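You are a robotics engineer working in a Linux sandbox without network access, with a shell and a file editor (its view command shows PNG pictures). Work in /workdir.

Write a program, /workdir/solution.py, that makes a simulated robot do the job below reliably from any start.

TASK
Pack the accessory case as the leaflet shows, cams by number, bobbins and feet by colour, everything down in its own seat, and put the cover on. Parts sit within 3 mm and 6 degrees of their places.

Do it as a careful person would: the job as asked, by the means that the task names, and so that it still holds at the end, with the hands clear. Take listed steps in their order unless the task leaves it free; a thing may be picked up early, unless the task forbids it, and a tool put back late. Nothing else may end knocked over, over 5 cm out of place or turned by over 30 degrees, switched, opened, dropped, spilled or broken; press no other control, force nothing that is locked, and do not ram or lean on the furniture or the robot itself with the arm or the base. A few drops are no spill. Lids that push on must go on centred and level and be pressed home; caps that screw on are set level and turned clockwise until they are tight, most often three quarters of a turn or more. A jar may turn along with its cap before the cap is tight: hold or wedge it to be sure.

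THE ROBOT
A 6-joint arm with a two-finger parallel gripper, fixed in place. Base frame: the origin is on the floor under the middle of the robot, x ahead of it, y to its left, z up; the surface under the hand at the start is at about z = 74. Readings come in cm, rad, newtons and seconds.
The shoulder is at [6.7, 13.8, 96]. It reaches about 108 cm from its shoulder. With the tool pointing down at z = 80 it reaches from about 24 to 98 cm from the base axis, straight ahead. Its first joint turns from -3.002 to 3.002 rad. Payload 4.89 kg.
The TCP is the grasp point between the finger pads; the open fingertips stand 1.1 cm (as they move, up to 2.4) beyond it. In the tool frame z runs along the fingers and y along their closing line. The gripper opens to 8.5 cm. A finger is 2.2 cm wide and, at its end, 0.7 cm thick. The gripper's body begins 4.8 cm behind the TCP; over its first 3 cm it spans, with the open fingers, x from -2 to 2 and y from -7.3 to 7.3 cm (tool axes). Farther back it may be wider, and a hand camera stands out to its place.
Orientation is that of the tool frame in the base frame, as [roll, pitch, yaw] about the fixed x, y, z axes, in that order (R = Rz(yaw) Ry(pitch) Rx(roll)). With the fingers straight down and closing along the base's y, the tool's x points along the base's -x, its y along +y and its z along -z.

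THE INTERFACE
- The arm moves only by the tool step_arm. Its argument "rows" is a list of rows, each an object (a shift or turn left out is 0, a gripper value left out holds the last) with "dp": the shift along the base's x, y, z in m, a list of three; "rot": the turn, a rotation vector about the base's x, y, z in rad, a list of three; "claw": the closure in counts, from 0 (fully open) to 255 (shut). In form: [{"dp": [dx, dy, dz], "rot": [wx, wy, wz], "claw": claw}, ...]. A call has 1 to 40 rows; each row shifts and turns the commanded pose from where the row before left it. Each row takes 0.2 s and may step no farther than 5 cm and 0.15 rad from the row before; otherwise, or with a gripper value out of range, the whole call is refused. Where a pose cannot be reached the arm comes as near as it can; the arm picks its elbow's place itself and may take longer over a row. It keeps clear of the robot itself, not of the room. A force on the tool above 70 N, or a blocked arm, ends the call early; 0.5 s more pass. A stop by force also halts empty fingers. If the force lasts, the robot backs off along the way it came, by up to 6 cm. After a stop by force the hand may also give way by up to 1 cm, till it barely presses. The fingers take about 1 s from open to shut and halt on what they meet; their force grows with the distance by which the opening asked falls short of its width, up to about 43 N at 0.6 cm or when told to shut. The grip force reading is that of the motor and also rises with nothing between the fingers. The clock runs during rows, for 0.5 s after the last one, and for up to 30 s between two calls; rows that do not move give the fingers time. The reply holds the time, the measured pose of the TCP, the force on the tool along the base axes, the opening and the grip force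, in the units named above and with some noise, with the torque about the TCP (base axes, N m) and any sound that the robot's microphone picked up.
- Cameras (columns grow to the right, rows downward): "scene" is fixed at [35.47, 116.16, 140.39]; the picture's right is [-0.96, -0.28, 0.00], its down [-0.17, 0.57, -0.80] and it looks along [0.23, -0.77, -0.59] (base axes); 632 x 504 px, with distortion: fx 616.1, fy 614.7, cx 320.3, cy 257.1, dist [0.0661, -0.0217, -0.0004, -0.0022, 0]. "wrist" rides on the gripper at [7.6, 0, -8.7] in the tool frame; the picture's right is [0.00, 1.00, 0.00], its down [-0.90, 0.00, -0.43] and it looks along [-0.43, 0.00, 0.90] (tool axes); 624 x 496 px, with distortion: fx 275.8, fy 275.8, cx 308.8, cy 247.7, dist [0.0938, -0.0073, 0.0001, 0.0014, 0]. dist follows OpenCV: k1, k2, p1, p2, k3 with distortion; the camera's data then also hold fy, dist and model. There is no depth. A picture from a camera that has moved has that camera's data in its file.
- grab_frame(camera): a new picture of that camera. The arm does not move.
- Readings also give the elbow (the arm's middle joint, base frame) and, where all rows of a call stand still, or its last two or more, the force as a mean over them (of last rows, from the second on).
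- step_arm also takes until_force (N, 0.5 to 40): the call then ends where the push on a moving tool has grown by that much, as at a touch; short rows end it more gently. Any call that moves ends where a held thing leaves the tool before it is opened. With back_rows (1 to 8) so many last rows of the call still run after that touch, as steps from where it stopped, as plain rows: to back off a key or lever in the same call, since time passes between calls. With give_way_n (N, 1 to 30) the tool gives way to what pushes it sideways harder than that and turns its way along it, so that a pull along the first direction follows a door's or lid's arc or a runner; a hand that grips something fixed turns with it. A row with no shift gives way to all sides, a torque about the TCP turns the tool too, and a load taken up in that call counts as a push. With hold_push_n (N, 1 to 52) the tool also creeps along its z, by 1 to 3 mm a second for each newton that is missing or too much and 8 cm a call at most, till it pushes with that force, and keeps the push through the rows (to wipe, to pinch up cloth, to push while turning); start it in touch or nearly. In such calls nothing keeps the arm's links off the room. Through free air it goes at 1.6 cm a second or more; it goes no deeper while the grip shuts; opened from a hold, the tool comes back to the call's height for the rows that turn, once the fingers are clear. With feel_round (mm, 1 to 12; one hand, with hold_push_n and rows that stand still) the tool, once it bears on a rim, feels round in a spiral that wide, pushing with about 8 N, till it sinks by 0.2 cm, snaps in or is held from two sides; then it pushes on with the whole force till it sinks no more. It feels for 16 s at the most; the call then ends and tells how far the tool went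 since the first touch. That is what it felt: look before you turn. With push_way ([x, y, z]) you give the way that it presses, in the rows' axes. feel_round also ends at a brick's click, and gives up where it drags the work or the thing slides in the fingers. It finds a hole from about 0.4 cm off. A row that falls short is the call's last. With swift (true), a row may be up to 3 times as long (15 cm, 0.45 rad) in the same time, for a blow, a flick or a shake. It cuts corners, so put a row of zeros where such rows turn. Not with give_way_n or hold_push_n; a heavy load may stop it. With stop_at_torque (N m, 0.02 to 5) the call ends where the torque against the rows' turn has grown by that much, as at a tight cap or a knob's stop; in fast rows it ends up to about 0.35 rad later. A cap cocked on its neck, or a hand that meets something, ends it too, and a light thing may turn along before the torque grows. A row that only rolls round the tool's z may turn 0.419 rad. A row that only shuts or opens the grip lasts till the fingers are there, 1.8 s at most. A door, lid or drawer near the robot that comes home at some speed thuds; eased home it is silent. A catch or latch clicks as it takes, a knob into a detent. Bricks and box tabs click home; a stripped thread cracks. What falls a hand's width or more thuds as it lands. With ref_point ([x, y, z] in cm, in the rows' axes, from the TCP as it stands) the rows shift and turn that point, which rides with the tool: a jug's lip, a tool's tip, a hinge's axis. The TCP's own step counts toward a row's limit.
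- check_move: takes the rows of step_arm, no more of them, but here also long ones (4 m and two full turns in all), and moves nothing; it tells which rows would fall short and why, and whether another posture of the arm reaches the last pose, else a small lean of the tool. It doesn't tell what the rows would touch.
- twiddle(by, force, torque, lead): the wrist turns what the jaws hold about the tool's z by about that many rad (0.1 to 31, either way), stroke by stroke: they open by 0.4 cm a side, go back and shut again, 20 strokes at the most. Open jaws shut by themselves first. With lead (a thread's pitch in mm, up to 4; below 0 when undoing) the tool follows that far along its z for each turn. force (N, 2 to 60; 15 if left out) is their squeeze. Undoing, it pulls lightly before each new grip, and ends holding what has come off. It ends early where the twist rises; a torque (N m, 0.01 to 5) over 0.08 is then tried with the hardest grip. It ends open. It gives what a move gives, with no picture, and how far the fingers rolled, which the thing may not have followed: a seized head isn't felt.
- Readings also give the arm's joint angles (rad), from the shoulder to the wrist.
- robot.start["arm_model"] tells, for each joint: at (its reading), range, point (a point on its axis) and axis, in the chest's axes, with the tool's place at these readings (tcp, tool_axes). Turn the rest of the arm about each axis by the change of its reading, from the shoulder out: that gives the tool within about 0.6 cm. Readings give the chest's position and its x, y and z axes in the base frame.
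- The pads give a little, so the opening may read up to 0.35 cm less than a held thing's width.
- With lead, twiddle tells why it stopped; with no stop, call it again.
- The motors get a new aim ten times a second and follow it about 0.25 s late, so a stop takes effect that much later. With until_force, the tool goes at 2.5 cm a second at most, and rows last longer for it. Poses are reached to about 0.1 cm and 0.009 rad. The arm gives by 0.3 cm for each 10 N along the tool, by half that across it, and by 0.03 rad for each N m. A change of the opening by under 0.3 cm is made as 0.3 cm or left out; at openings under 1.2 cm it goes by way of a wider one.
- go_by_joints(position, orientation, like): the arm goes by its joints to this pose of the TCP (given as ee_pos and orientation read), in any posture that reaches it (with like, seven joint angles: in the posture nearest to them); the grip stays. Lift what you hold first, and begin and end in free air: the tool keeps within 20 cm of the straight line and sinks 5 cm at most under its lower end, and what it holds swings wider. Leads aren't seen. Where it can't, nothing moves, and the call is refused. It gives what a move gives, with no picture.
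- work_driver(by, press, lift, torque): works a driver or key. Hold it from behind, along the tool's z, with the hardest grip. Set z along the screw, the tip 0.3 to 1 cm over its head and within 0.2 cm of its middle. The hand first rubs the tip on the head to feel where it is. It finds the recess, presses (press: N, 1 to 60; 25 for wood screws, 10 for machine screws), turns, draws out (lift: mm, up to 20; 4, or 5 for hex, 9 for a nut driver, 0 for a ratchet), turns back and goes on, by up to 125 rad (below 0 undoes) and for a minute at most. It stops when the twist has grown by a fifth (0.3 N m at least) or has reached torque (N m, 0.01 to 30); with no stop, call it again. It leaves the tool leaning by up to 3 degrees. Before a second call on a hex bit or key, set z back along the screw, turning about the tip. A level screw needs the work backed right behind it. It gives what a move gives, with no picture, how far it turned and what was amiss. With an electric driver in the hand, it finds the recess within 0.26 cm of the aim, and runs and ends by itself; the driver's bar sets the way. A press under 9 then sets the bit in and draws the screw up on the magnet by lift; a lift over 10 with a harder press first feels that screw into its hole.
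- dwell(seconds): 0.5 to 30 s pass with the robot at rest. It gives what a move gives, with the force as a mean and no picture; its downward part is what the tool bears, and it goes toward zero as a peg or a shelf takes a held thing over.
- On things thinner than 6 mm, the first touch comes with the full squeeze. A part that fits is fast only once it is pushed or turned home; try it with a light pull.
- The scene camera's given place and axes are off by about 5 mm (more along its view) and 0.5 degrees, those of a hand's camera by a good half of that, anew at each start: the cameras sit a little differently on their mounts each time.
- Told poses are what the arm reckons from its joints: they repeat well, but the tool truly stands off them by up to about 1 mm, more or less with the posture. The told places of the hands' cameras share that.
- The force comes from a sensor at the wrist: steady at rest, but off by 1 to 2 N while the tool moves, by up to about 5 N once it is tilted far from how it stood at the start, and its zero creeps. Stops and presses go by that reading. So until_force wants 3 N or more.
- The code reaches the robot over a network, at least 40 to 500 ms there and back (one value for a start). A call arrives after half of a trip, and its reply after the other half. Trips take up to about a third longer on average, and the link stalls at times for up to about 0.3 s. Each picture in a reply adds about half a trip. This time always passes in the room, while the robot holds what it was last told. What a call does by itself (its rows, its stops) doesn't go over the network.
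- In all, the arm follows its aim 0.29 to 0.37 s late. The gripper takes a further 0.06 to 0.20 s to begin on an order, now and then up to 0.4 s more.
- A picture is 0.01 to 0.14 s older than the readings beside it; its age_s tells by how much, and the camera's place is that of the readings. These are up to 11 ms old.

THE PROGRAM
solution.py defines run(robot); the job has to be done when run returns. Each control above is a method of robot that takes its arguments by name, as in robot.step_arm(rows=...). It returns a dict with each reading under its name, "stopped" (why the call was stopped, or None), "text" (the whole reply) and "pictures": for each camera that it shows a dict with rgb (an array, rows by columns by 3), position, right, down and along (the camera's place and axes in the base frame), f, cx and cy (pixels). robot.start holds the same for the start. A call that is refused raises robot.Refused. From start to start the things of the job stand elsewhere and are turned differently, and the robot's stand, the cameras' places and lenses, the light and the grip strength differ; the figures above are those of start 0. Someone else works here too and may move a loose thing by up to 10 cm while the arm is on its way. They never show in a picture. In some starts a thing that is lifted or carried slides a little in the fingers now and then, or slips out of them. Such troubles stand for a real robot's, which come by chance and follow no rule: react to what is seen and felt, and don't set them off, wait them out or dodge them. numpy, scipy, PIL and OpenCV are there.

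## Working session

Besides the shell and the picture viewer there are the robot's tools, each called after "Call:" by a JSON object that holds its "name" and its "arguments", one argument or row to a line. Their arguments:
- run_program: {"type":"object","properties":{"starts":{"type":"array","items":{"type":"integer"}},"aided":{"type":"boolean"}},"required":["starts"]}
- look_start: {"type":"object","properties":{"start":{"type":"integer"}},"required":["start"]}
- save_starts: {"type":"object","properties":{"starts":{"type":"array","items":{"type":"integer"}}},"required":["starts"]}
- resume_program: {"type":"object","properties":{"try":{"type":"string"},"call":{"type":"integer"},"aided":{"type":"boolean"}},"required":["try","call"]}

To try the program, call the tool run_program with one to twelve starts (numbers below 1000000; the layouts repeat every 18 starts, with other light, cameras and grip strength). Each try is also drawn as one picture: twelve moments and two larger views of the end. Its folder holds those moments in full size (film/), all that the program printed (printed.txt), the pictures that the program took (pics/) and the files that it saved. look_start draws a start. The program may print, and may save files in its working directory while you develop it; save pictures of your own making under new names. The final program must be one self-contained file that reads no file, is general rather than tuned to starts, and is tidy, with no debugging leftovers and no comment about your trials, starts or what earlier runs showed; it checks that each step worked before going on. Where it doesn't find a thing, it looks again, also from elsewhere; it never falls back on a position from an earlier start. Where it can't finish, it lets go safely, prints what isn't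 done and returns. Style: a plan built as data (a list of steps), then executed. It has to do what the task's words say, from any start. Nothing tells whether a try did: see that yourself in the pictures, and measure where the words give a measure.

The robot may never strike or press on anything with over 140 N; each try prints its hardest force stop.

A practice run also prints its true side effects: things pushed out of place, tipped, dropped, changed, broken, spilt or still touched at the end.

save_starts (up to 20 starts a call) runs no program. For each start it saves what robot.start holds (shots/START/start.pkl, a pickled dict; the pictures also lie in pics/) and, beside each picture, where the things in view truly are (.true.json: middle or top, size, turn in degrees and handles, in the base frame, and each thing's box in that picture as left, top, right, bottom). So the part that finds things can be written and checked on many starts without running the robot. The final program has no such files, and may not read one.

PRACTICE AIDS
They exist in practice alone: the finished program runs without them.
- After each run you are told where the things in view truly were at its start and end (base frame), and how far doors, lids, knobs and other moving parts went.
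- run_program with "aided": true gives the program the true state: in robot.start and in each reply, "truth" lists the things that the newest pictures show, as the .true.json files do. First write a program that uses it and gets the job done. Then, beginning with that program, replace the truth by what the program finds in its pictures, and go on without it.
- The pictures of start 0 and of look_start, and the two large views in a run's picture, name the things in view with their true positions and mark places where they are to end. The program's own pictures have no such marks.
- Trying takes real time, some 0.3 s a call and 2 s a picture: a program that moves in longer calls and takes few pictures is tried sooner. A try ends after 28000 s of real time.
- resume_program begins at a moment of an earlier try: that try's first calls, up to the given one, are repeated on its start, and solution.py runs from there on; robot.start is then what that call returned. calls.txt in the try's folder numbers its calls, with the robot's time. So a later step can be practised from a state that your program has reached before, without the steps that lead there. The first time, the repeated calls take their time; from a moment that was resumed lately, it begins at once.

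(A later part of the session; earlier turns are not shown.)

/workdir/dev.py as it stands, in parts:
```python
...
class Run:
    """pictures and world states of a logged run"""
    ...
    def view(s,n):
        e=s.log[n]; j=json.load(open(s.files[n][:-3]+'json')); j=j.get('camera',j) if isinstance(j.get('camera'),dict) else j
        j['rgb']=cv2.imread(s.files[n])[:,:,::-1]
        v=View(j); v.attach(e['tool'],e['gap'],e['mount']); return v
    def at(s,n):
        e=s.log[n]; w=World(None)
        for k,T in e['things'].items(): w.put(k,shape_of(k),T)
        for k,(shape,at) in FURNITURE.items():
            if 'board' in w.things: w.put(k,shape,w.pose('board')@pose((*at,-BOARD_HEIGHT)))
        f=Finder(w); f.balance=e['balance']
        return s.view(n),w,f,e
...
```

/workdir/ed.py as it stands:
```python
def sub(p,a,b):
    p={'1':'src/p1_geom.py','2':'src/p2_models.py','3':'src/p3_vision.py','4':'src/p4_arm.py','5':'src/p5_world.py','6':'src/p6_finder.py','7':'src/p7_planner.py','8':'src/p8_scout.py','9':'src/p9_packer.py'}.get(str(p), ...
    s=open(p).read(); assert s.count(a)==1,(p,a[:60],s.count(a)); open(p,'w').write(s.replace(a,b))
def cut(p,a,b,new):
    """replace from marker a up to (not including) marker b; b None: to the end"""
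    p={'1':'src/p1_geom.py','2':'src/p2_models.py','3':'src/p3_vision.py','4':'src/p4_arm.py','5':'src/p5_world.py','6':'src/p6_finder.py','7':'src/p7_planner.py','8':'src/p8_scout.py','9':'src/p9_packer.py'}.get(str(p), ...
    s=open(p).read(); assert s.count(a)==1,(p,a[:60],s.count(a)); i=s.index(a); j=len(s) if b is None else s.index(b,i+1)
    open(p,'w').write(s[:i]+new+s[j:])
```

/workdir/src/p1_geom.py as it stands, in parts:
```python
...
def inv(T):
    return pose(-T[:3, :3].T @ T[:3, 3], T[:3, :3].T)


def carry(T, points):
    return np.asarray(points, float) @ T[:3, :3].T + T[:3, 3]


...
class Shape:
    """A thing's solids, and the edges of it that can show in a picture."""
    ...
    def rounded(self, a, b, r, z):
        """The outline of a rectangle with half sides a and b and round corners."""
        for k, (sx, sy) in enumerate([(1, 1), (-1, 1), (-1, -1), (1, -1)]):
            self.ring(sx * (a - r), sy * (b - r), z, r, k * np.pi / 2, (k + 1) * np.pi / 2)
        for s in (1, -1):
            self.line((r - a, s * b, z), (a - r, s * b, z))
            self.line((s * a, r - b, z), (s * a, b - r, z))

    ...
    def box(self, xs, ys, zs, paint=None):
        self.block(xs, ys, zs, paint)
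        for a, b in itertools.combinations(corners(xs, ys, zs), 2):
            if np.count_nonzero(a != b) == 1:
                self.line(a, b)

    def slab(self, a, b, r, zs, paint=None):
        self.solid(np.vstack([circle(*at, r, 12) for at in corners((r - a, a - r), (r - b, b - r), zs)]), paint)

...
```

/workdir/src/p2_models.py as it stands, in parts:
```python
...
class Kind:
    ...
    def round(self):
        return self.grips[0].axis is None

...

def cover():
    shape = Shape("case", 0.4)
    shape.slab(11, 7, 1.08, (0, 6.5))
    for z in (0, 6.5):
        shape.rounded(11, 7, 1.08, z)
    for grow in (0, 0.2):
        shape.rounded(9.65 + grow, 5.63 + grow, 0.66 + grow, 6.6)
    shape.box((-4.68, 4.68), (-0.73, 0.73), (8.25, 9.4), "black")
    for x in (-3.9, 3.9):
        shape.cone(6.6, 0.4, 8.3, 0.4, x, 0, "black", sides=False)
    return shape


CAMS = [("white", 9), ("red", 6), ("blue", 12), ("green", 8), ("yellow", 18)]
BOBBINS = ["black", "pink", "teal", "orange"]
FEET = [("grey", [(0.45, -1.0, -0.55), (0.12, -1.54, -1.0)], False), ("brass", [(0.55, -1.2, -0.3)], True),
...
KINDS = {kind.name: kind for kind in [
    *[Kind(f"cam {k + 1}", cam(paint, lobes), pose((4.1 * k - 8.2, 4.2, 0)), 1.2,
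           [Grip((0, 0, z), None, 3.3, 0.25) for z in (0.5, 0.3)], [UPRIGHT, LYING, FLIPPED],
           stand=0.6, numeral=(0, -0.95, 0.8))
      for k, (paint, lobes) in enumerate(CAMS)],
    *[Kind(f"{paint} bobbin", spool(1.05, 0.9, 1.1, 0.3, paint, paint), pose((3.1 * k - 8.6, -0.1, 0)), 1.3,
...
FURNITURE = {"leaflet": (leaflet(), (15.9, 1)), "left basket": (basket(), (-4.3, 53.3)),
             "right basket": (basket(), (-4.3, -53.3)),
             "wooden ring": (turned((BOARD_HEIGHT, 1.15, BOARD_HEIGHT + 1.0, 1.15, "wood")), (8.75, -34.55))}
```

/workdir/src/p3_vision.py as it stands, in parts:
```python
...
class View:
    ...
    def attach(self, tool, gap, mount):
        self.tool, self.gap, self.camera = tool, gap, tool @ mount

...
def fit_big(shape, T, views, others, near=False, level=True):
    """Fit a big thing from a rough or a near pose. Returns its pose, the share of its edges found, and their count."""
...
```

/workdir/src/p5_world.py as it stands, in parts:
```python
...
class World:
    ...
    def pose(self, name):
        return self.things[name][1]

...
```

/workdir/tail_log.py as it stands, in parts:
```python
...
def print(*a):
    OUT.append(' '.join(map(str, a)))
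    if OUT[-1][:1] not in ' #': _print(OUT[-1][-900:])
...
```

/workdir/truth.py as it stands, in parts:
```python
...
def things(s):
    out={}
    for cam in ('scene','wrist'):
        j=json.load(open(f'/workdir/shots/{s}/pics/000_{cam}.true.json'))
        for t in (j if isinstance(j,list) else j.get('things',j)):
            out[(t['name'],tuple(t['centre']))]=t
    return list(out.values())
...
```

```bash
cd /workdir; export OMP_NUM_THREADS=1 OPENBLAS_NUM_THREADS=1; python - <<'E'
from ed import *
cut(2,'def cover():','CAMS = [','''def cover():
    shape = Shape("case", 0.4)
    shape.slab(11, 7, 1.08, (0, 6.58))
    for z in (0, 6.58):
        shape.rounded(11, 7, 1.08, z)
    for grow in (0, 0.2):
        shape.rounded(9.64 + grow, 5.64 + grow, 0.66 + grow, 6.6)
    shape.step = 0.2
    shape.box((-4.6, 4.6), (-0.74, 0.74), (8.28, 9.52), "black")
    for xs in ((-4.41, -3.2), (3.2, 4.41)):
        shape.box(xs, (-0.59, 0.59), (6.58, 8.28), "grey")
    return shape


''')
E
python t_cov2.py | cut -c1-150; python - <<'E'
exec(open('/workdir/dev.py').read())
# the cover in the overview pictures, from afar
for name in ('028_start216','028_start221','028_start228','028_start229','027_start200','037_start13'):
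    r=Run(name); ns=list(r.log); v,w,f,e=r.at(ns[11]); C=w.pose('cover'); vs=[r.view(n) for n in ns[:11]]
    for u in vs: u.attach(u.tool,u.gap,e['mount'])
    T,sh,n=fit_big(KINDS['cover'].shape,C,vs,[w.things[k] for k in FURNITURE])
    print(name,carry(inv(w.pose('tray')),C[:3,3]),carry(inv(w.pose('tray')),T[:3,3]),round(sh,2),n)
E
./mk tail_z.py tail_g.py
```

```text
0 [72. 66.] lean 15 room 2.6 | [77. 64.] lean 30 room 2.6 | [67. 62.] lean 0 room 1.9 | [68. 65.] lean 15 room 2.6
1 [82. 46.] lean 0 room 2.6 | [75. 47.] lean 0 room 2.6 | [82. 45.] lean 0 room 2.6 | [88. 45.] lean 30 room 2.6
2 [66. 59.] lean 0 room 2.6 | [60. 59.] lean 0 room 2.6 | [64. 60.] lean 0 room 2.6 | [72. 62.] lean 15 room 2.6
3 [82. 60.] lean 30 room 2.6 | [86. 56.] lean 30 room 2.4 | [80. 58.] lean 30 room 2.4 | [76. 59.] lean 15 room 2.6
4 [72. 60.] lean 0 room 2.6 | [68. 59.] lean 0 room 2.6 | [74. 59.] lean 15 room 2.6 | [74. 59.] lean 15 room 2.6
5 [72. 66.] lean 15 room 2.6 | [66. 64.] lean 0 room 2.6 | [74. 65.] lean 30 room 2.6 | [71. 63.] lean 15 room 2.6
6 [82. 60.] lean 30 room 2.6 | [79. 62.] lean 30 room 2.6 | [86. 57.] lean 45 room 2.6 | [80. 57.] lean 15 room 2.3
7 [76. 60.] lean 15 room 2.6 | [80. 61.] lean 30 room 2.6 | [79. 59.] lean 15 room 2.6 | [82. 62.] lean 30 room 2.6
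8 [66. 66.] lean 0 room 2.6 | [69. 63.] lean 0 room 2.6 | [59. 65.] lean 0 room 2.6 | [67. 64.] lean 0 room 2.6
9 [76. 56.] lean 15 room 2.6 | [78. 52.] lean 0 room 2.6 | [79. 57.] lean 15 room 2.6 | [84. 50.] lean 15 room 2.4
10 [82. 56.] lean 30 room 2.6 | [77. 56.] lean 15 room 2.6 | [75. 57.] lean 15 room 2.6 | [74. 54.] lean 0 room 2.6
11 [82. 50.] lean 15 room 2.6 | [76. 49.] lean 0 room 2.6 | [82. 50.] lean 15 room 2.6 | [82. 52.] lean 15 room 2.6
12 [86. 50.] lean 30 room 2.6 | [79. 48.] lean 0 room 2.6 | [91. 47.] lean 45 room 2.6 | [86. 51.] lean 30 room 2.6
13 [86. 50.] lean 30 room 2.6 | [86. 53.] lean 30 room 2.6 | [87. 49.] no grip fits | [85. 52.] lean 30 room 2.6
14 [82. 50.] lean 15 room 2.6 | [75. 50.] lean 0 room 2.6 | [78. 47.] lean 0 room 2.3 | [85. 46.] lean 15 room 2.3
15 [82. 56.] lean 30 room 2.6 | [82. 54.] no grip fits | [82. 52.] lean 15 room 1.9 | [80. 55.] lean 15 room 2.6
16 [72. 46.] lean 0 room 2.6 | [74. 46.] lean 0 room 2.6 | [66. 46.] lean 0 room 2.6 | [69. 46.] lean 0 room 2.6
17 [72. 50.] lean 0 room 2.6 | [76. 47.] lean 0 room 2.3 | [68. 51.] lean 0 room 2.6 | [65. 48.] lean 0 room 2.4
028_start216 [-26.54   7.03  -1.6 ] [-26.53   7.    -1.6 ] 0.75 2982
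028_start221 [-26.53   7.09  -1.6 ] [-26.51   7.08  -1.6 ] 0.73 2608
028_start228 [-26.53   7.03  -1.6 ] [-26.51   7.01  -1.6 ] 0.74 2746
028_start229 [-26.56   6.96  -1.6 ] [-26.54   6.95  -1.6 ] 0.68 2875
027_start200 [-25.62   4.78  -1.6 ] [-25.62   4.77  -1.6 ] 0.76 2719
037_start13 [-26.5    7.11  -1.6 ] [-26.49   7.04  -1.6 ] 0.62 3018
```

Call:
{"name": "run_program", "arguments": {
  "starts": [13,3]
}}

```text
start 13: the program ran to its end; ended at 104 s after 46 calls; force stops 0; side effects: none; picture: runs/038_start13/film.png
truly, at the start (base frame, cm): stitch cam middle [86.0, 0.5, 76.2], turned -90.0 degrees; stitch cam middle [79.5, 7.5, 76.2], turned -90.0 degrees; stitch cam middle [79.5, -6.5, 76.2], turned -90.0 degrees; stitch cam middle [73.0, 0.5, 76.2], turned -90.0 degrees; stitch cam middle [86.0, 7.5, 76.2], turned -90.0 degrees; wound bobbin middle [73.0, -6.5, 76.2], turned -90.0 degrees; wound bobbin middle [73.0, 7.5, 76.2], turned -90.0 degrees; wound bobbin middle [86.0, -6.5, 76.2], turned -90.0 degrees; wound bobbin middle [79.5, 0.5, 76.2], turned -90.0 degrees; zigzag foot middle [76.5, 40.8, 76.4], turned 94.0 degrees; roller foot middle [73.5, 52.4, 76.4], turned -90.0 degrees; glide foot middle [64.6, 40.6, 75.2], turned 137.0 degrees; waxed thread reel middle [96.9, 36.7, 77.3], turned -54.0 degrees; oiler middle [90.8, -1.1, 77.8], turned -178.0 degrees; needle tube middle [96.4, -1.1, 77.7], turned -90.0 degrees; race brush middle [73.7, 60.6, 75.9], turned 13.0 degrees
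truly, at the end (base frame, cm): stitch cam middle [86.0, 0.5, 76.2], turned -90.0 degrees; stitch cam middle [79.5, 7.5, 76.2], turned -90.0 degrees; stitch cam middle [79.5, -6.5, 76.2], turned -90.0 degrees; stitch cam middle [73.0, 0.5, 76.2], turned -90.0 degrees; stitch cam middle [86.0, 7.5, 76.2], turned -90.0 degrees; wound bobbin middle [73.0, -6.5, 76.2], turned -90.0 degrees; wound bobbin middle [73.0, 7.5, 76.2], turned -90.0 degrees; wound bobbin middle [86.0, -6.5, 76.2], turned -90.0 degrees; wound bobbin middle [79.5, 0.5, 76.2], turned -90.0 degrees; zigzag foot middle [76.6, 40.8, 76.4], turned 94.0 degrees; roller foot middle [73.5, 52.4, 76.4], turned -90.0 degrees; glide foot middle [64.6, 40.6, 75.2], turned 137.0 degrees; waxed thread reel middle [96.9, 36.7, 77.3], turned -54.0 degrees; oiler middle [90.8, -1.1, 77.8], turned -178.0 degrees; needle tube middle [96.4, -1.1, 77.7], turned -90.0 degrees; race brush middle [73.7, 60.6, 75.9], turned 13.0 degrees
before [86.48 50.4  75.21] tray [79.52 23.88 76.81]
11 hover [86.57 50.53 79.91] -0.0 []
12 grasp [86.64 50.62 79.91] 0.1 []
13 follow [79.59 23.76 89.21] -0.1 []
   probe [0. 0. 0.] 0.02 True []
Not done: cam 1, cam 2, cam 3, cam 4, cam 5, black bobbin, pink bobbin, teal bobbin, orange bobbin, grey foot, brass foot, white foot, brush, reel, needle tube, oiler

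start 3: the program ran to its end; ended at 99 s after 50 calls; force stops 0; side effects: none; picture: runs/038_start3/film.png
truly, at the start (base frame, cm): stitch cam middle [81.0, 10.5, 76.2], turned -90.0 degrees; stitch cam middle [74.5, 17.5, 76.2], turned -90.0 degrees; stitch cam middle [74.5, 3.5, 76.2], turned -90.0 degrees; stitch cam middle [68.0, 10.5, 76.2], turned -90.0 degrees; stitch cam middle [81.0, 17.5, 76.2], turned -90.0 degrees; wound bobbin middle [68.0, 3.5, 76.2], turned -90.0 degrees; wound bobbin middle [68.0, 17.5, 76.2], turned -90.0 degrees; wound bobbin middle [81.0, 3.5, 76.2], turned -90.0 degrees; wound bobbin middle [74.5, 10.5, 76.2], turned -90.0 degrees; zigzag foot middle [71.3, 53.9, 76.4], turned -36.0 degrees; roller foot middle [69.1, 48.2, 76.4], turned -7.0 degrees; glide foot middle [61.9, 45.0, 75.2], turned 58.0 degrees; waxed thread reel middle [87.9, 29.3, 77.3], turned 8.0 degrees; oiler middle [94.1, 5.6, 77.8], turned 77.0 degrees; needle tube middle [78.5, -0.4, 77.7], turned -61.0 degrees; race brush middle [67.7, 70.6, 75.9], turned 56.0 degrees
truly, at the end (base frame, cm): stitch cam middle [81.0, 10.5, 76.2], turned -90.0 degrees; stitch cam middle [74.5, 17.5, 76.2], turned -90.0 degrees; stitch cam middle [74.5, 3.5, 76.2], turned -90.0 degrees; stitch cam middle [68.0, 10.5, 76.2], turned -90.0 degrees; stitch cam middle [81.0, 17.5, 76.2], turned -90.0 degrees; wound bobbin middle [68.0, 3.5, 76.2], turned -90.0 degrees; wound bobbin middle [68.0, 17.5, 76.2], turned -90.0 degrees; wound bobbin middle [81.0, 3.5, 76.2], turned -90.0 degrees; wound bobbin middle [74.5, 10.5, 76.2], turned -90.0 degrees; zigzag foot middle [71.4, 53.9, 76.4], turned -36.0 degrees; roller foot middle [69.1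, 48.2, 76.4], turned -7.0 degrees; glide foot middle [61.9, 45.0, 75.2], turned 58.0 degrees; waxed thread reel middle [87.9, 29.3, 77.3], turned 8.0 degrees; oiler middle [94.1, 5.6, 77.8], turned 77.0 degrees; needle tube middle [78.5, -0.4, 77.7], turned -61.0 degrees; race brush middle [67.7, 70.6, 75.9], turned 56.0 degrees
before [81.48 60.47 75.23] tray [74.45 33.95 76.83]
11 hover [81.5  60.44 79.93] -0.0 []
12 grasp [81.58 60.48 79.93] 0.1 []
13 follow [74.52 33.73 89.28] -0.1 []
   probe [0. 0. 0.] -0.01 True []
Not done: cam 1, cam 2, cam 3, cam 4, cam 5, black bobbin, pink bobbin, teal bobbin, orange bobbin, grey foot, brass foot, white foot, brush, reel, needle tube, oiler
```

```bash
cd /workdir; ./mk tail_z.py; awk 'length>120' solution.py; cp solution.py final_candidate_4.py; rm -rf src_bak_0345; cp -r src src_bak_0400; md5sum solution.py; diff final_candidate_3.py solution.py
```

```text
1b11c24a4935c91699d86448c285dff4  solution.py
456,457c456,457
<     shape.slab(11, 7, 1.08, (0, 6.5))
<     for z in (0, 6.5):
---
>     shape.slab(11, 7, 1.08, (0, 6.58))
>     for z in (0, 6.58):
460,463c460,464
<         shape.rounded(9.65 + grow, 5.63 + grow, 0.66 + grow, 6.6)
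<     shape.box((-4.68, 4.68), (-0.73, 0.73), (8.25, 9.4), "black")
<     for x in (-3.9, 3.9):
<         shape.cone(6.6, 0.4, 8.3, 0.4, x, 0, "black", sides=False)
---
>         shape.rounded(9.64 + grow, 5.64 + grow, 0.66 + grow, 6.6)
>     shape.step = 0.2
>     shape.box((-4.6, 4.6), (-0.74, 0.74), (8.28, 9.52), "black")
>     for xs in ((-4.41, -3.2), (3.2, 4.41)):
>         shape.box(xs, (-0.59, 0.59), (6.58, 8.28), "grey")
941c942
<     """What is known of the bench: things maps a name to a shape and its pose."""
---
>     """What is known of the bench: things maps a name to a shape and its pose.
943c944,947
<     TRAVEL_HEIGHT = 6.4
---
>     SAG is how far a load may sink if it slides and tilts in the fingers, as a share of its radius.
>     """
> 
>     TRAVEL_HEIGHT, SAG = 6.4, 0.22
1049c1053,1054
<         return shifted(tool, Z * max(0, self.pose("board")[2, 3] + self.TRAVEL_HEIGHT + extra - lowest))
---
>         height = self.TRAVEL_HEIGHT + max(extra, self.SAG * load[0].radius if load else 0)
>         return shifted(tool, Z * max(0, self.pose("board")[2, 3] + height - lowest))
1408a1414
>         enough = 0.35 if len(views) > 1 else 0.25
1413c1419
<         return level if share - 0.4 * self.shows_through(kind, views, level) > 0.25 else None
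---
>         return level if share - 0.4 * self.shows_through(kind, views, level) > enough else None
1624c1630
<     def to_pose(self, kind, goal, onto, skews):
---
>     def to_pose(self, kind, goal, onto, skews, most_lean=0.6):
1627c1633
<         options = self.options(kind, self.world.pose(kind.name), usual_grasps(kind), lambda G: ends, 0.6)
---
>         options = self.options(kind, self.world.pose(kind.name), usual_grasps(kind), lambda G: ends, most_lean)
1695c1701,1702
<         return self.first([(self.to_pose, KINDS["cover"], goal, onto, skews) for skews in self.SKEWS])
---
>         return self.first([(self.to_pose, KINDS["cover"], goal, onto, skews, most_lean)
>                            for most_lean in (0.6, 0.8) for skews in self.SKEWS])
```

Call:
{"name": "run_program", "arguments": {
  "starts": [900,901,902,903,904,905,906,907,908,909,910,911]
}}

```text
start 900: the program ran to its end; ended at 1025 s after 479 calls; force stops 0; side effects: none; picture: runs/039_start900/film.png
truly, at the start (base frame, cm): stitch cam middle [71.0, 15.5, 76.2], turned -90.0 degrees; stitch cam middle [64.5, 22.5, 76.2], turned -90.0 degrees; stitch cam middle [64.5, 8.5, 76.2], turned -90.0 degrees; stitch cam middle [58.0, 15.5, 76.2], turned -90.0 degrees; stitch cam middle [71.0, 22.5, 76.2], turned -90.0 degrees; wound bobbin middle [58.0, 8.5, 76.2], turned -90.0 degrees; wound bobbin middle [58.0, 22.5, 76.2], turned -90.0 degrees; wound bobbin middle [71.0, 8.5, 76.2], turned -90.0 degrees; wound bobbin middle [64.5, 15.5, 76.2], turned -90.0 degrees; zigzag foot middle [53.1, 52.1, 75.2], turned 3.0 degrees; roller foot middle [61.0, 59.5, 76.4], turned 90.0 degrees; glide foot middle [50.4, 26.9, 75.2], turned 120.0 degrees; waxed thread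 reel middle [78.3, 36.9, 77.3], turned 149.0 degrees; oiler middle [82.1, 12.0, 77.8], turned 130.0 degrees; needle tube middle [83.7, 2.8, 77.7], turned 132.0 degrees; race brush middle [59.5, 73.5, 75.9], turned 0.0 degrees
truly, at the end (base frame, cm): accessory case cover middle [64.5, 39.0, 80.8], turned -90.0 degrees; accessory case base middle [64.5, 39.0, 77.7], turned -90.0 degrees; accessory case board middle [70.0, 39.0, 75.2], turned -90.0 degrees
cam 3: stopped in row 15: the held thing left the tool; the commanded pose is now the measured one
The case is packed and its cover is on.

start 901: the program ran to its end; ended at 979 s after 416 calls; force stops 0; side effects: none; picture: runs/039_start901/film.png
truly, at the start (base frame, cm): stitch cam middle [81.0, -4.5, 76.2], turned -90.0 degrees; stitch cam middle [74.5, 2.5, 76.2], turned -90.0 degrees; stitch cam middle [74.5, -11.5, 76.2], turned -90.0 degrees; stitch cam middle [68.0, -4.5, 76.2], turned -90.0 degrees; stitch cam middle [81.0, 2.5, 76.2], turned -90.0 degrees; wound bobbin middle [68.0, -11.5, 76.2], turned -90.0 degrees; wound bobbin middle [68.0, 2.5, 76.2], turned -90.0 degrees; wound bobbin middle [81.0, -11.5, 76.2], turned -90.0 degrees; wound bobbin middle [74.5, -4.5, 76.2], turned -90.0 degrees; zigzag foot middle [61.8, 25.8, 74.6], turned 122.0 degrees; roller foot middle [66.4, 46.9, 76.4], turned 87.0 degrees; glide foot middle [61.6, 31.0, 75.2], turned -48.0 degrees; waxed thread reel middle [92.4, -0.4, 77.3], turned 41.0 degrees; oiler middle [86.3, -4.7, 77.8], turned 150.0 degrees; needle tube middle [95.4, -13.9, 77.7], turned -11.0 degrees; race brush middle [70.7, 44.2, 75.9], turned -93.0 degrees
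truly, at the end (base frame, cm): accessory case cover middle [74.5, 19.1, 80.8], turned -90.0 degrees
cover: it is not where it was
The case is packed and its cover is on.

start 902: the program ran to its end; ended at 727 s after 368 calls; force stops 0; side effects: none; picture: runs/039_start902/film.png
truly, at the start (base frame, cm): stitch cam middle [66.0, 5.5, 76.2], turned -90.0 degrees; stitch cam middle [59.5, 12.5, 76.2], turned -90.0 degrees; stitch cam middle [59.5, -1.5, 76.2], turned -90.0 degrees; stitch cam middle [53.0, 5.5, 76.2], turned -90.0 degrees; stitch cam middle [66.0, 12.5, 76.2], turned -90.0 degrees; wound bobbin middle [53.0, -1.5, 76.2], turned -90.0 degrees; wound bobbin middle [53.0, 12.5, 76.2], turned -90.0 degrees; wound bobbin middle [66.0, -1.5, 76.2], turned -90.0 degrees; wound bobbin middle [59.5, 5.5, 76.2], turned -90.0 degrees; zigzag foot middle [44.6, 37.7, 75.2], turned 8.0 degrees; roller foot middle [47.9, 25.6, 75.2], turned -137.0 degrees; glide foot middle [51.9, 65.6, 76.4], turned -143.0 degrees; waxed thread reel middle [75.4, 25.3, 77.3], turned 39.0 degrees; oiler middle [76.8, 0.0, 77.8], turned -12.0 degrees; needle tube middle [79.0, -7.2, 77.7], turned 131.0 degrees; race brush middle [44.9, 41.8, 74.7], turned 174.0 degrees
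truly, at the end (base frame, cm): accessory case cover middle [59.5, 29.1, 80.8], turned 90.0 degrees; blue shorts middle [59.6, -24.5, 77.1], its own corners (two of the hem, then the upper outer ends) [[58.4, -30.2, 74.5], [58.8, -19.2, 74.5], [61.6, -20.5, 77.3], [63.7, -20.6, 74.5]], the middle of its top edge [57.6, -15.3, 77.8], 25% lying open; grey mending basket middle [61.0, -24.4, 77.0], turned -90.0 degrees
The case is packed and its cover is on.

start 903: the program ran to its end; ended at 957 s after 428 calls; force stops 0; side effects: none; picture: runs/039_start903/film.png
truly, at the start (base frame, cm): stitch cam middle [81.0, 10.5, 76.2], turned -90.0 degrees; stitch cam middle [74.5, 17.5, 76.2], turned -90.0 degrees; stitch cam middle [74.5, 3.5, 76.2], turned -90.0 degrees; stitch cam middle [68.0, 10.5, 76.2], turned -90.0 degrees; stitch cam middle [81.0, 17.5, 76.2], turned -90.0 degrees; wound bobbin middle [68.0, 3.5, 76.2], turned -90.0 degrees; wound bobbin middle [68.0, 17.5, 76.2], turned -90.0 degrees; wound bobbin middle [81.0, 3.5, 76.2], turned -90.0 degrees; wound bobbin middle [74.5, 10.5, 76.2], turned -90.0 degrees; zigzag foot middle [71.3, 53.9, 76.4], turned -36.0 degrees; roller foot middle [69.1, 48.2, 76.4], turned -7.0 degrees; glide foot middle [61.9, 45.0, 75.2], turned 58.0 degrees; waxed thread reel middle [87.9, 29.3, 77.3], turned 8.0 degrees; oiler middle [94.1, 5.6, 77.8], turned 77.0 degrees; needle tube middle [78.5, -0.4, 77.7], turned -61.0 degrees; race brush middle [67.7, 70.6, 75.9], turned 56.0 degrees
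truly, at the end (base frame, cm): accessory case cover middle [74.5, 34.0, 80.8], turned -90.0 degrees; blue shorts middle [74.6, -19.5, 77.1], its own corners (two of the hem, then the upper outer ends) [[73.4, -25.2, 74.5], [73.8, -14.2, 74.5], [76.6, -15.5, 77.3], [78.7, -15.6, 74.5]], the middle of its top edge [72.6, -10.3, 77.8], 25% lying open; accessory case base middle [74.5, 34.0, 77.7], turned -90.0 degrees; grey mending basket middle [76.0, -19.4, 77.0], turned -90.0 degrees; accessory case board middle [80.0, 34.0, 75.2], turned -90.0 degrees
oiler: stopped in row 12: the held thing left the tool; the commanded pose is now the measured one
The case is packed and its cover is on.

start 904: the program ran to its end; ended at 956 s after 418 calls; force stops 0; side effects: none; picture: runs/039_start904/film.png
truly, at the start (base frame, cm): stitch cam middle [71.0, 10.5, 76.2], turned -90.0 degrees; stitch cam middle [64.5, 17.5, 76.2], turned -90.0 degrees; stitch cam middle [64.5, 3.5, 76.2], turned -90.0 degrees; stitch cam middle [58.0, 10.5, 76.2], turned -90.0 degrees; stitch cam middle [71.0, 17.5, 76.2], turned -90.0 degrees; wound bobbin middle [58.0, 3.5, 76.2], turned -90.0 degrees; wound bobbin middle [58.0, 17.5, 76.2], turned -90.0 degrees; wound bobbin middle [71.0, 3.5, 76.2], turned -90.0 degrees; wound bobbin middle [64.5, 10.5, 76.2], turned -90.0 degrees; zigzag foot middle [61.5, 63.5, 76.4], turned 134.0 degrees; roller foot middle [54.7, 40.7, 76.4], turned 29.0 degrees; glide foot middle [51.9, 29.9, 75.2], turned 110.0 degrees; waxed thread reel middle [75.8, 39.1, 77.3], turned 40.0 degrees; oiler middle [88.4, 9.5, 75.2], turned -88.0 degrees; needle tube middle [69.0, -3.7, 77.7], turned 101.0 degrees; race brush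 middle [56.9, 68.3, 75.9], turned 171.0 degrees
truly, at the end (base frame, cm): accessory case cover middle [64.5, 34.0, 80.8], turned -90.0 degrees
The case is packed and its cover is on.

start 905: the program ran to its end; ended at 737 s after 374 calls; force stops 0; side effects: none; picture: runs/039_start905/film.png
truly, at the start (base frame, cm): stitch cam middle [71.0, 15.5, 76.2], turned -90.0 degrees; stitch cam middle [64.5, 22.5, 76.2], turned -90.0 degrees; stitch cam middle [64.5, 8.5, 76.2], turned -90.0 degrees; stitch cam middle [58.0, 15.5, 76.2], turned -90.0 degrees; stitch cam middle [71.0, 22.5, 76.2], turned -90.0 degrees; wound bobbin middle [58.0, 8.5, 76.2], turned -90.0 degrees; wound bobbin middle [58.0, 22.5, 76.2], turned -90.0 degrees; wound bobbin middle [71.0, 8.5, 76.2], turned -90.0 degrees; wound bobbin middle [64.5, 15.5, 76.2], turned -90.0 degrees; zigzag foot middle [51.6, 53.9, 75.2], turned -70.0 degrees; roller foot middle [56.2, 69.4, 76.4], turned 89.0 degrees; glide foot middle [50.1, 34.6, 75.2], turned 41.0 degrees; waxed thread reel middle [78.7, 25.6, 77.3], turned 113.0 degrees; oiler middle [82.3, 7.1, 77.8], turned 159.0 degrees; needle tube middle [83.0, 12.5, 77.7], turned -154.0 degrees; race brush middle [57.5, 59.2, 75.9], turned 24.0 degrees
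truly, at the end (base frame, cm): accessory case cover middle [64.5, 39.1, 80.8], turned -90.0 degrees
The case is packed and its cover is on.

start 906: the program ran to its end; ended at 1026 s after 434 calls; force stops 0; side effects: none; picture: runs/039_start906/film.png
truly, at the start (base frame, cm): stitch cam middle [81.0, 10.5, 76.2], turned -90.0 degrees; stitch cam middle [74.5, 17.5, 76.2], turned -90.0 degrees; stitch cam middle [74.5, 3.5, 76.2], turned -90.0 degrees; stitch cam middle [68.0, 10.5, 76.2], turned -90.0 degrees; stitch cam middle [81.0, 17.5, 76.2], turned -90.0 degrees; wound bobbin middle [68.0, 3.5, 76.2], turned -90.0 degrees; wound bobbin middle [68.0, 17.5, 76.2], turned -90.0 degrees; wound bobbin middle [81.0, 3.5, 76.2], turned -90.0 degrees; wound bobbin middle [74.5, 10.5, 76.2], turned -90.0 degrees; zigzag foot middle [60.9, 48.7, 75.2], turned 81.0 degrees; roller foot middle [68.0, 61.8, 76.4], turned -49.0 degrees; glide foot middle [62.2, 39.6, 75.2], turned 146.0 degrees; waxed thread reel middle [92.3, 23.5, 77.3], turned -60.0 degrees; oiler middle [77.8, -3.4, 77.8], turned -99.0 degrees; needle tube middle [98.0, 9.5, 74.7], turned -91.0 degrees; race brush middle [67.6, 71.1, 75.9], turned 36.0 degrees
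truly, at the end (base frame, cm): accessory case cover middle [74.5, 34.0, 80.8], turned -90.0 degrees
needle tube: there is no free way
The case is packed and its cover is on.

start 907: the program ran to its end; ended at 809 s after 404 calls; force stops 0; side effects: none; picture: runs/039_start907/film.png
truly, at the start (base frame, cm): stitch cam middle [76.0, 10.5, 76.2], turned -90.0 degrees; stitch cam middle [69.5, 17.5, 76.2], turned -90.0 degrees; stitch cam middle [69.5, 3.5, 76.2], turned -90.0 degrees; stitch cam middle [63.0, 10.5, 76.2], turned -90.0 degrees; stitch cam middle [76.0, 17.5, 76.2], turned -90.0 degrees; wound bobbin middle [63.0, 3.5, 76.2], turned -90.0 degrees; wound bobbin middle [63.0, 17.5, 76.2], turned -90.0 degrees; wound bobbin middle [76.0, 3.5, 76.2], turned -90.0 degrees; wound bobbin middle [69.5, 10.5, 76.2], turned -90.0 degrees; zigzag foot middle [56.3, 27.3, 75.5], turned 101.0 degrees; roller foot middle [63.3, 48.3, 76.4], turned -3.0 degrees; glide foot middle [56.6, 51.0, 75.2], turned 165.0 degrees; waxed thread reel middle [84.7, 30.1, 77.3], turned 58.0 degrees; oiler middle [85.7, 3.4, 77.8], turned -54.0 degrees; needle tube middle [79.4, 0.5, 77.7], turned 58.0 degrees; race brush middle [62.1, 68.0, 75.9], turned 72.0 degrees
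truly, at the end (base frame, cm): accessory case cover middle [69.5, 34.0, 80.8], turned -90.0 degrees; accessory case base middle [69.5, 34.0, 77.7], turned -90.0 degrees; accessory case board middle [75.0, 34.0, 75.2], turned -90.0 degrees
The case is packed and its cover is on.

start 908: the program ran to its end; ended at 1135 s after 523 calls; force stops 0; side effects: none; picture: runs/039_start908/film.png
truly, at the start (base frame, cm): stitch cam middle [66.0, 15.5, 76.2], turned -90.0 degrees; stitch cam middle [59.5, 22.5, 76.2], turned -90.0 degrees; stitch cam middle [59.5, 8.5, 76.2], turned -90.0 degrees; stitch cam middle [53.0, 15.5, 76.2], turned -90.0 degrees; stitch cam middle [66.0, 22.5, 76.2], turned -90.0 degrees; wound bobbin middle [53.0, 8.5, 76.2], turned -90.0 degrees; wound bobbin middle [53.0, 22.5, 76.2], turned -90.0 degrees; wound bobbin middle [66.0, 8.5, 76.2], turned -90.0 degrees; wound bobbin middle [59.5, 15.5, 76.2], turned -90.0 degrees; zigzag foot middle [43.1, 46.8, 75.2], turned -174.0 degrees; roller foot middle [44.5, 39.7, 75.2], turned 1.0 degrees; glide foot middle [51.0, 72.2, 76.4], turned -177.0 degrees; waxed thread reel middle [71.0, 32.4, 77.3], turned 41.0 degrees; oiler middle [79.3, 4.5, 77.8], turned 157.0 degrees; needle tube middle [59.3, 2.0, 77.7], turned -95.0 degrees; race brush middle [46.8, 55.6, 74.7], turned 74.0 degrees
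truly, at the end (base frame, cm): accessory case cover middle [59.5, 39.0, 80.8], turned -90.0 degrees
brush: stopped in row 19: the held thing left the tool; the commanded pose is now the measured one
brush: it does not go into its seat
The case is packed and its cover is on.

start 909: the program ran to its end; ended at 841 s after 425 calls; force stops 0; side effects: none; picture: runs/039_start909/film.png
truly, at the start (base frame, cm): stitch cam middle [76.0, 5.5, 76.2], turned -90.0 degrees; stitch cam middle [69.5, 12.5, 76.2], turned -90.0 degrees; stitch cam middle [69.5, -1.5, 76.2], turned -90.0 degrees; stitch cam middle [63.0, 5.5, 76.2], turned -90.0 degrees; stitch cam middle [76.0, 12.5, 76.2], turned -90.0 degrees; wound bobbin middle [63.0, -1.5, 76.2], turned -90.0 degrees; wound bobbin middle [63.0, 12.5, 76.2], turned -90.0 degrees; wound bobbin middle [76.0, -1.5, 76.2], turned -90.0 degrees; wound bobbin middle [69.5, 5.5, 76.2], turned -90.0 degrees; zigzag foot middle [66.3, 50.1, 76.4], turned -54.0 degrees; roller foot middle [63.4, 57.4, 76.4], turned -90.0 degrees; glide foot middle [57.4, 34.5, 75.2], turned -99.0 degrees; waxed thread reel middle [87.3, 19.4, 77.3], turned -126.0 degrees; oiler middle [89.8, -2.0, 77.8], turned -14.0 degrees; needle tube middle [85.2, 5.6, 77.7], turned -92.0 degrees; race brush middle [63.5, 63.2, 75.9], turned 56.0 degrees
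truly, at the end (base frame, cm): accessory case cover middle [69.5, 29.0, 80.8], turned -90.0 degrees; blue shorts middle [69.6, -24.5, 77.1], its own corners (two of the hem, then the upper outer ends) [[68.4, -30.2, 74.5], [68.8, -19.2, 74.5], [71.6, -20.5, 77.3], [73.7, -20.6, 74.5]], the middle of its top edge [67.6, -15.3, 77.8], 25% lying open; grey mending basket middle [71.0, -24.4, 77.0], turned -90.0 degrees; folded blue shorts middle [47.0, -42.2, 76.3], turned -90.0 degrees
cam 4: stopped in row 8: the held thing left the tool; the commanded pose is now the measured one
cam 4: stopped in row 12: the held thing left the tool; the commanded pose is now the measured one
pink bobbin: stopped in row 18: the held thing left the tool; the commanded pose is now the measured one
The case is packed and its cover is on.

start 910: the program ran to its end; ended at 1207 s after 628 calls; force stops 0; side effects: none; picture: runs/039_start910/film.png
truly, at the start (base frame, cm): stitch cam middle [81.0, 5.5, 76.2], turned -90.0 degrees; stitch cam middle [74.5, 12.5, 76.2], turned -90.0 degrees; stitch cam middle [74.5, -1.5, 76.2], turned -90.0 degrees; stitch cam middle [68.0, 5.5, 76.2], turned -90.0 degrees; stitch cam middle [81.0, 12.5, 76.2], turned -90.0 degrees; wound bobbin middle [68.0, -1.5, 76.2], turned -90.0 degrees; wound bobbin middle [68.0, 12.5, 76.2], turned -90.0 degrees; wound bobbin middle [81.0, -1.5, 76.2], turned -90.0 degrees; wound bobbin middle [74.5, 5.5, 76.2], turned -90.0 degrees; zigzag foot middle [61.8, 30.8, 74.6], turned -163.0 degrees; roller foot middle [58.0, 28.0, 75.2], turned -67.0 degrees; glide foot middle [60.7, 14.7, 75.2], turned -10.0 degrees; waxed thread reel middle [91.8, 39.4, 77.3], turned -2.0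 degrees; oiler middle [77.3, -8.3, 77.8], turned 0.0 degrees; needle tube middle [88.8, 4.8, 77.7], turned -173.0 degrees; race brush middle [66.5, 58.8, 75.9], turned 96.0 degrees
truly, at the end (base frame, cm): accessory case cover middle [74.5, 29.0, 80.8], turned -90.0 degrees; accessory case base middle [74.5, 29.0, 77.7], turned -90.0 degrees; blue shorts middle [74.6, -24.5, 77.1], its own corners (two of the hem, then the upper outer ends) [[73.4, -30.2, 74.5], [73.8, -19.2, 74.5], [76.6, -20.5, 77.3], [78.7, -20.6, 74.5]], the middle of its top edge [72.6, -15.3, 77.8], 25% lying open; accessory case board middle [80.0, 29.0, 75.2], turned -90.0 degrees; grey mending basket middle [76.0, -24.4, 77.0], turned -90.0 degrees
cam 4: stopped in row 13: the held thing left the tool; the commanded pose is now the measured one
brass foot: it does not go into its seat
brush: it is not where it was
brush: stopped in row 4: the held thing left the tool; the commanded pose is now the measured one
The case is packed and its cover is on.

start 911: the program ran to its end; ended at 715 s after 377 calls; force stops 0; side effects: none; picture: runs/039_start911/film.png
truly, at the start (base frame, cm): stitch cam middle [81.0, 0.5, 76.2], turned -90.0 degrees; stitch cam middle [74.5, 7.5, 76.2], turned -90.0 degrees; stitch cam middle [74.5, -6.5, 76.2], turned -90.0 degrees; stitch cam middle [68.0, 0.5, 76.2], turned -90.0 degrees; stitch cam middle [81.0, 7.5, 76.2], turned -90.0 degrees; wound bobbin middle [68.0, -6.5, 76.2], turned -90.0 degrees; wound bobbin middle [68.0, 7.5, 76.2], turned -90.0 degrees; wound bobbin middle [81.0, -6.5, 76.2], turned -90.0 degrees; wound bobbin middle [74.5, 0.5, 76.2], turned -90.0 degrees; zigzag foot middle [60.8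, 36.1, 75.2], turned 52.0 degrees; roller foot middle [70.7, 48.6, 76.4], turned 0.0 degrees; glide foot middle [63.5, 30.4, 75.2], turned -173.0 degrees; waxed thread reel middle [89.2, 32.8, 77.3], turned -77.0 degrees; oiler middle [77.6, -13.8, 77.8], turned -40.0 degrees; needle tube middle [91.8, -2.0, 77.7], turned 34.0 degrees; race brush middle [69.7, 40.0, 75.9], turned -43.0 degrees
truly, at the end (base frame, cm): accessory case cover middle [74.5, 24.0, 80.8], turned -90.0 degrees; accessory case base middle [74.5, 24.0, 77.7], turned -90.0 degrees; accessory case board middle [80.0, 24.0, 75.2], turned -90.0 degrees
The case is packed and its cover is on.
```

```bash
cd /workdir; export OMP_NUM_THREADS=1 OPENBLAS_NUM_THREADS=1; python t_end.py 039 end_a 900 901 902 903 904 905; python t_end.py 039 end_b 906 907 908 909 910 911
```

```text
(no output)
```

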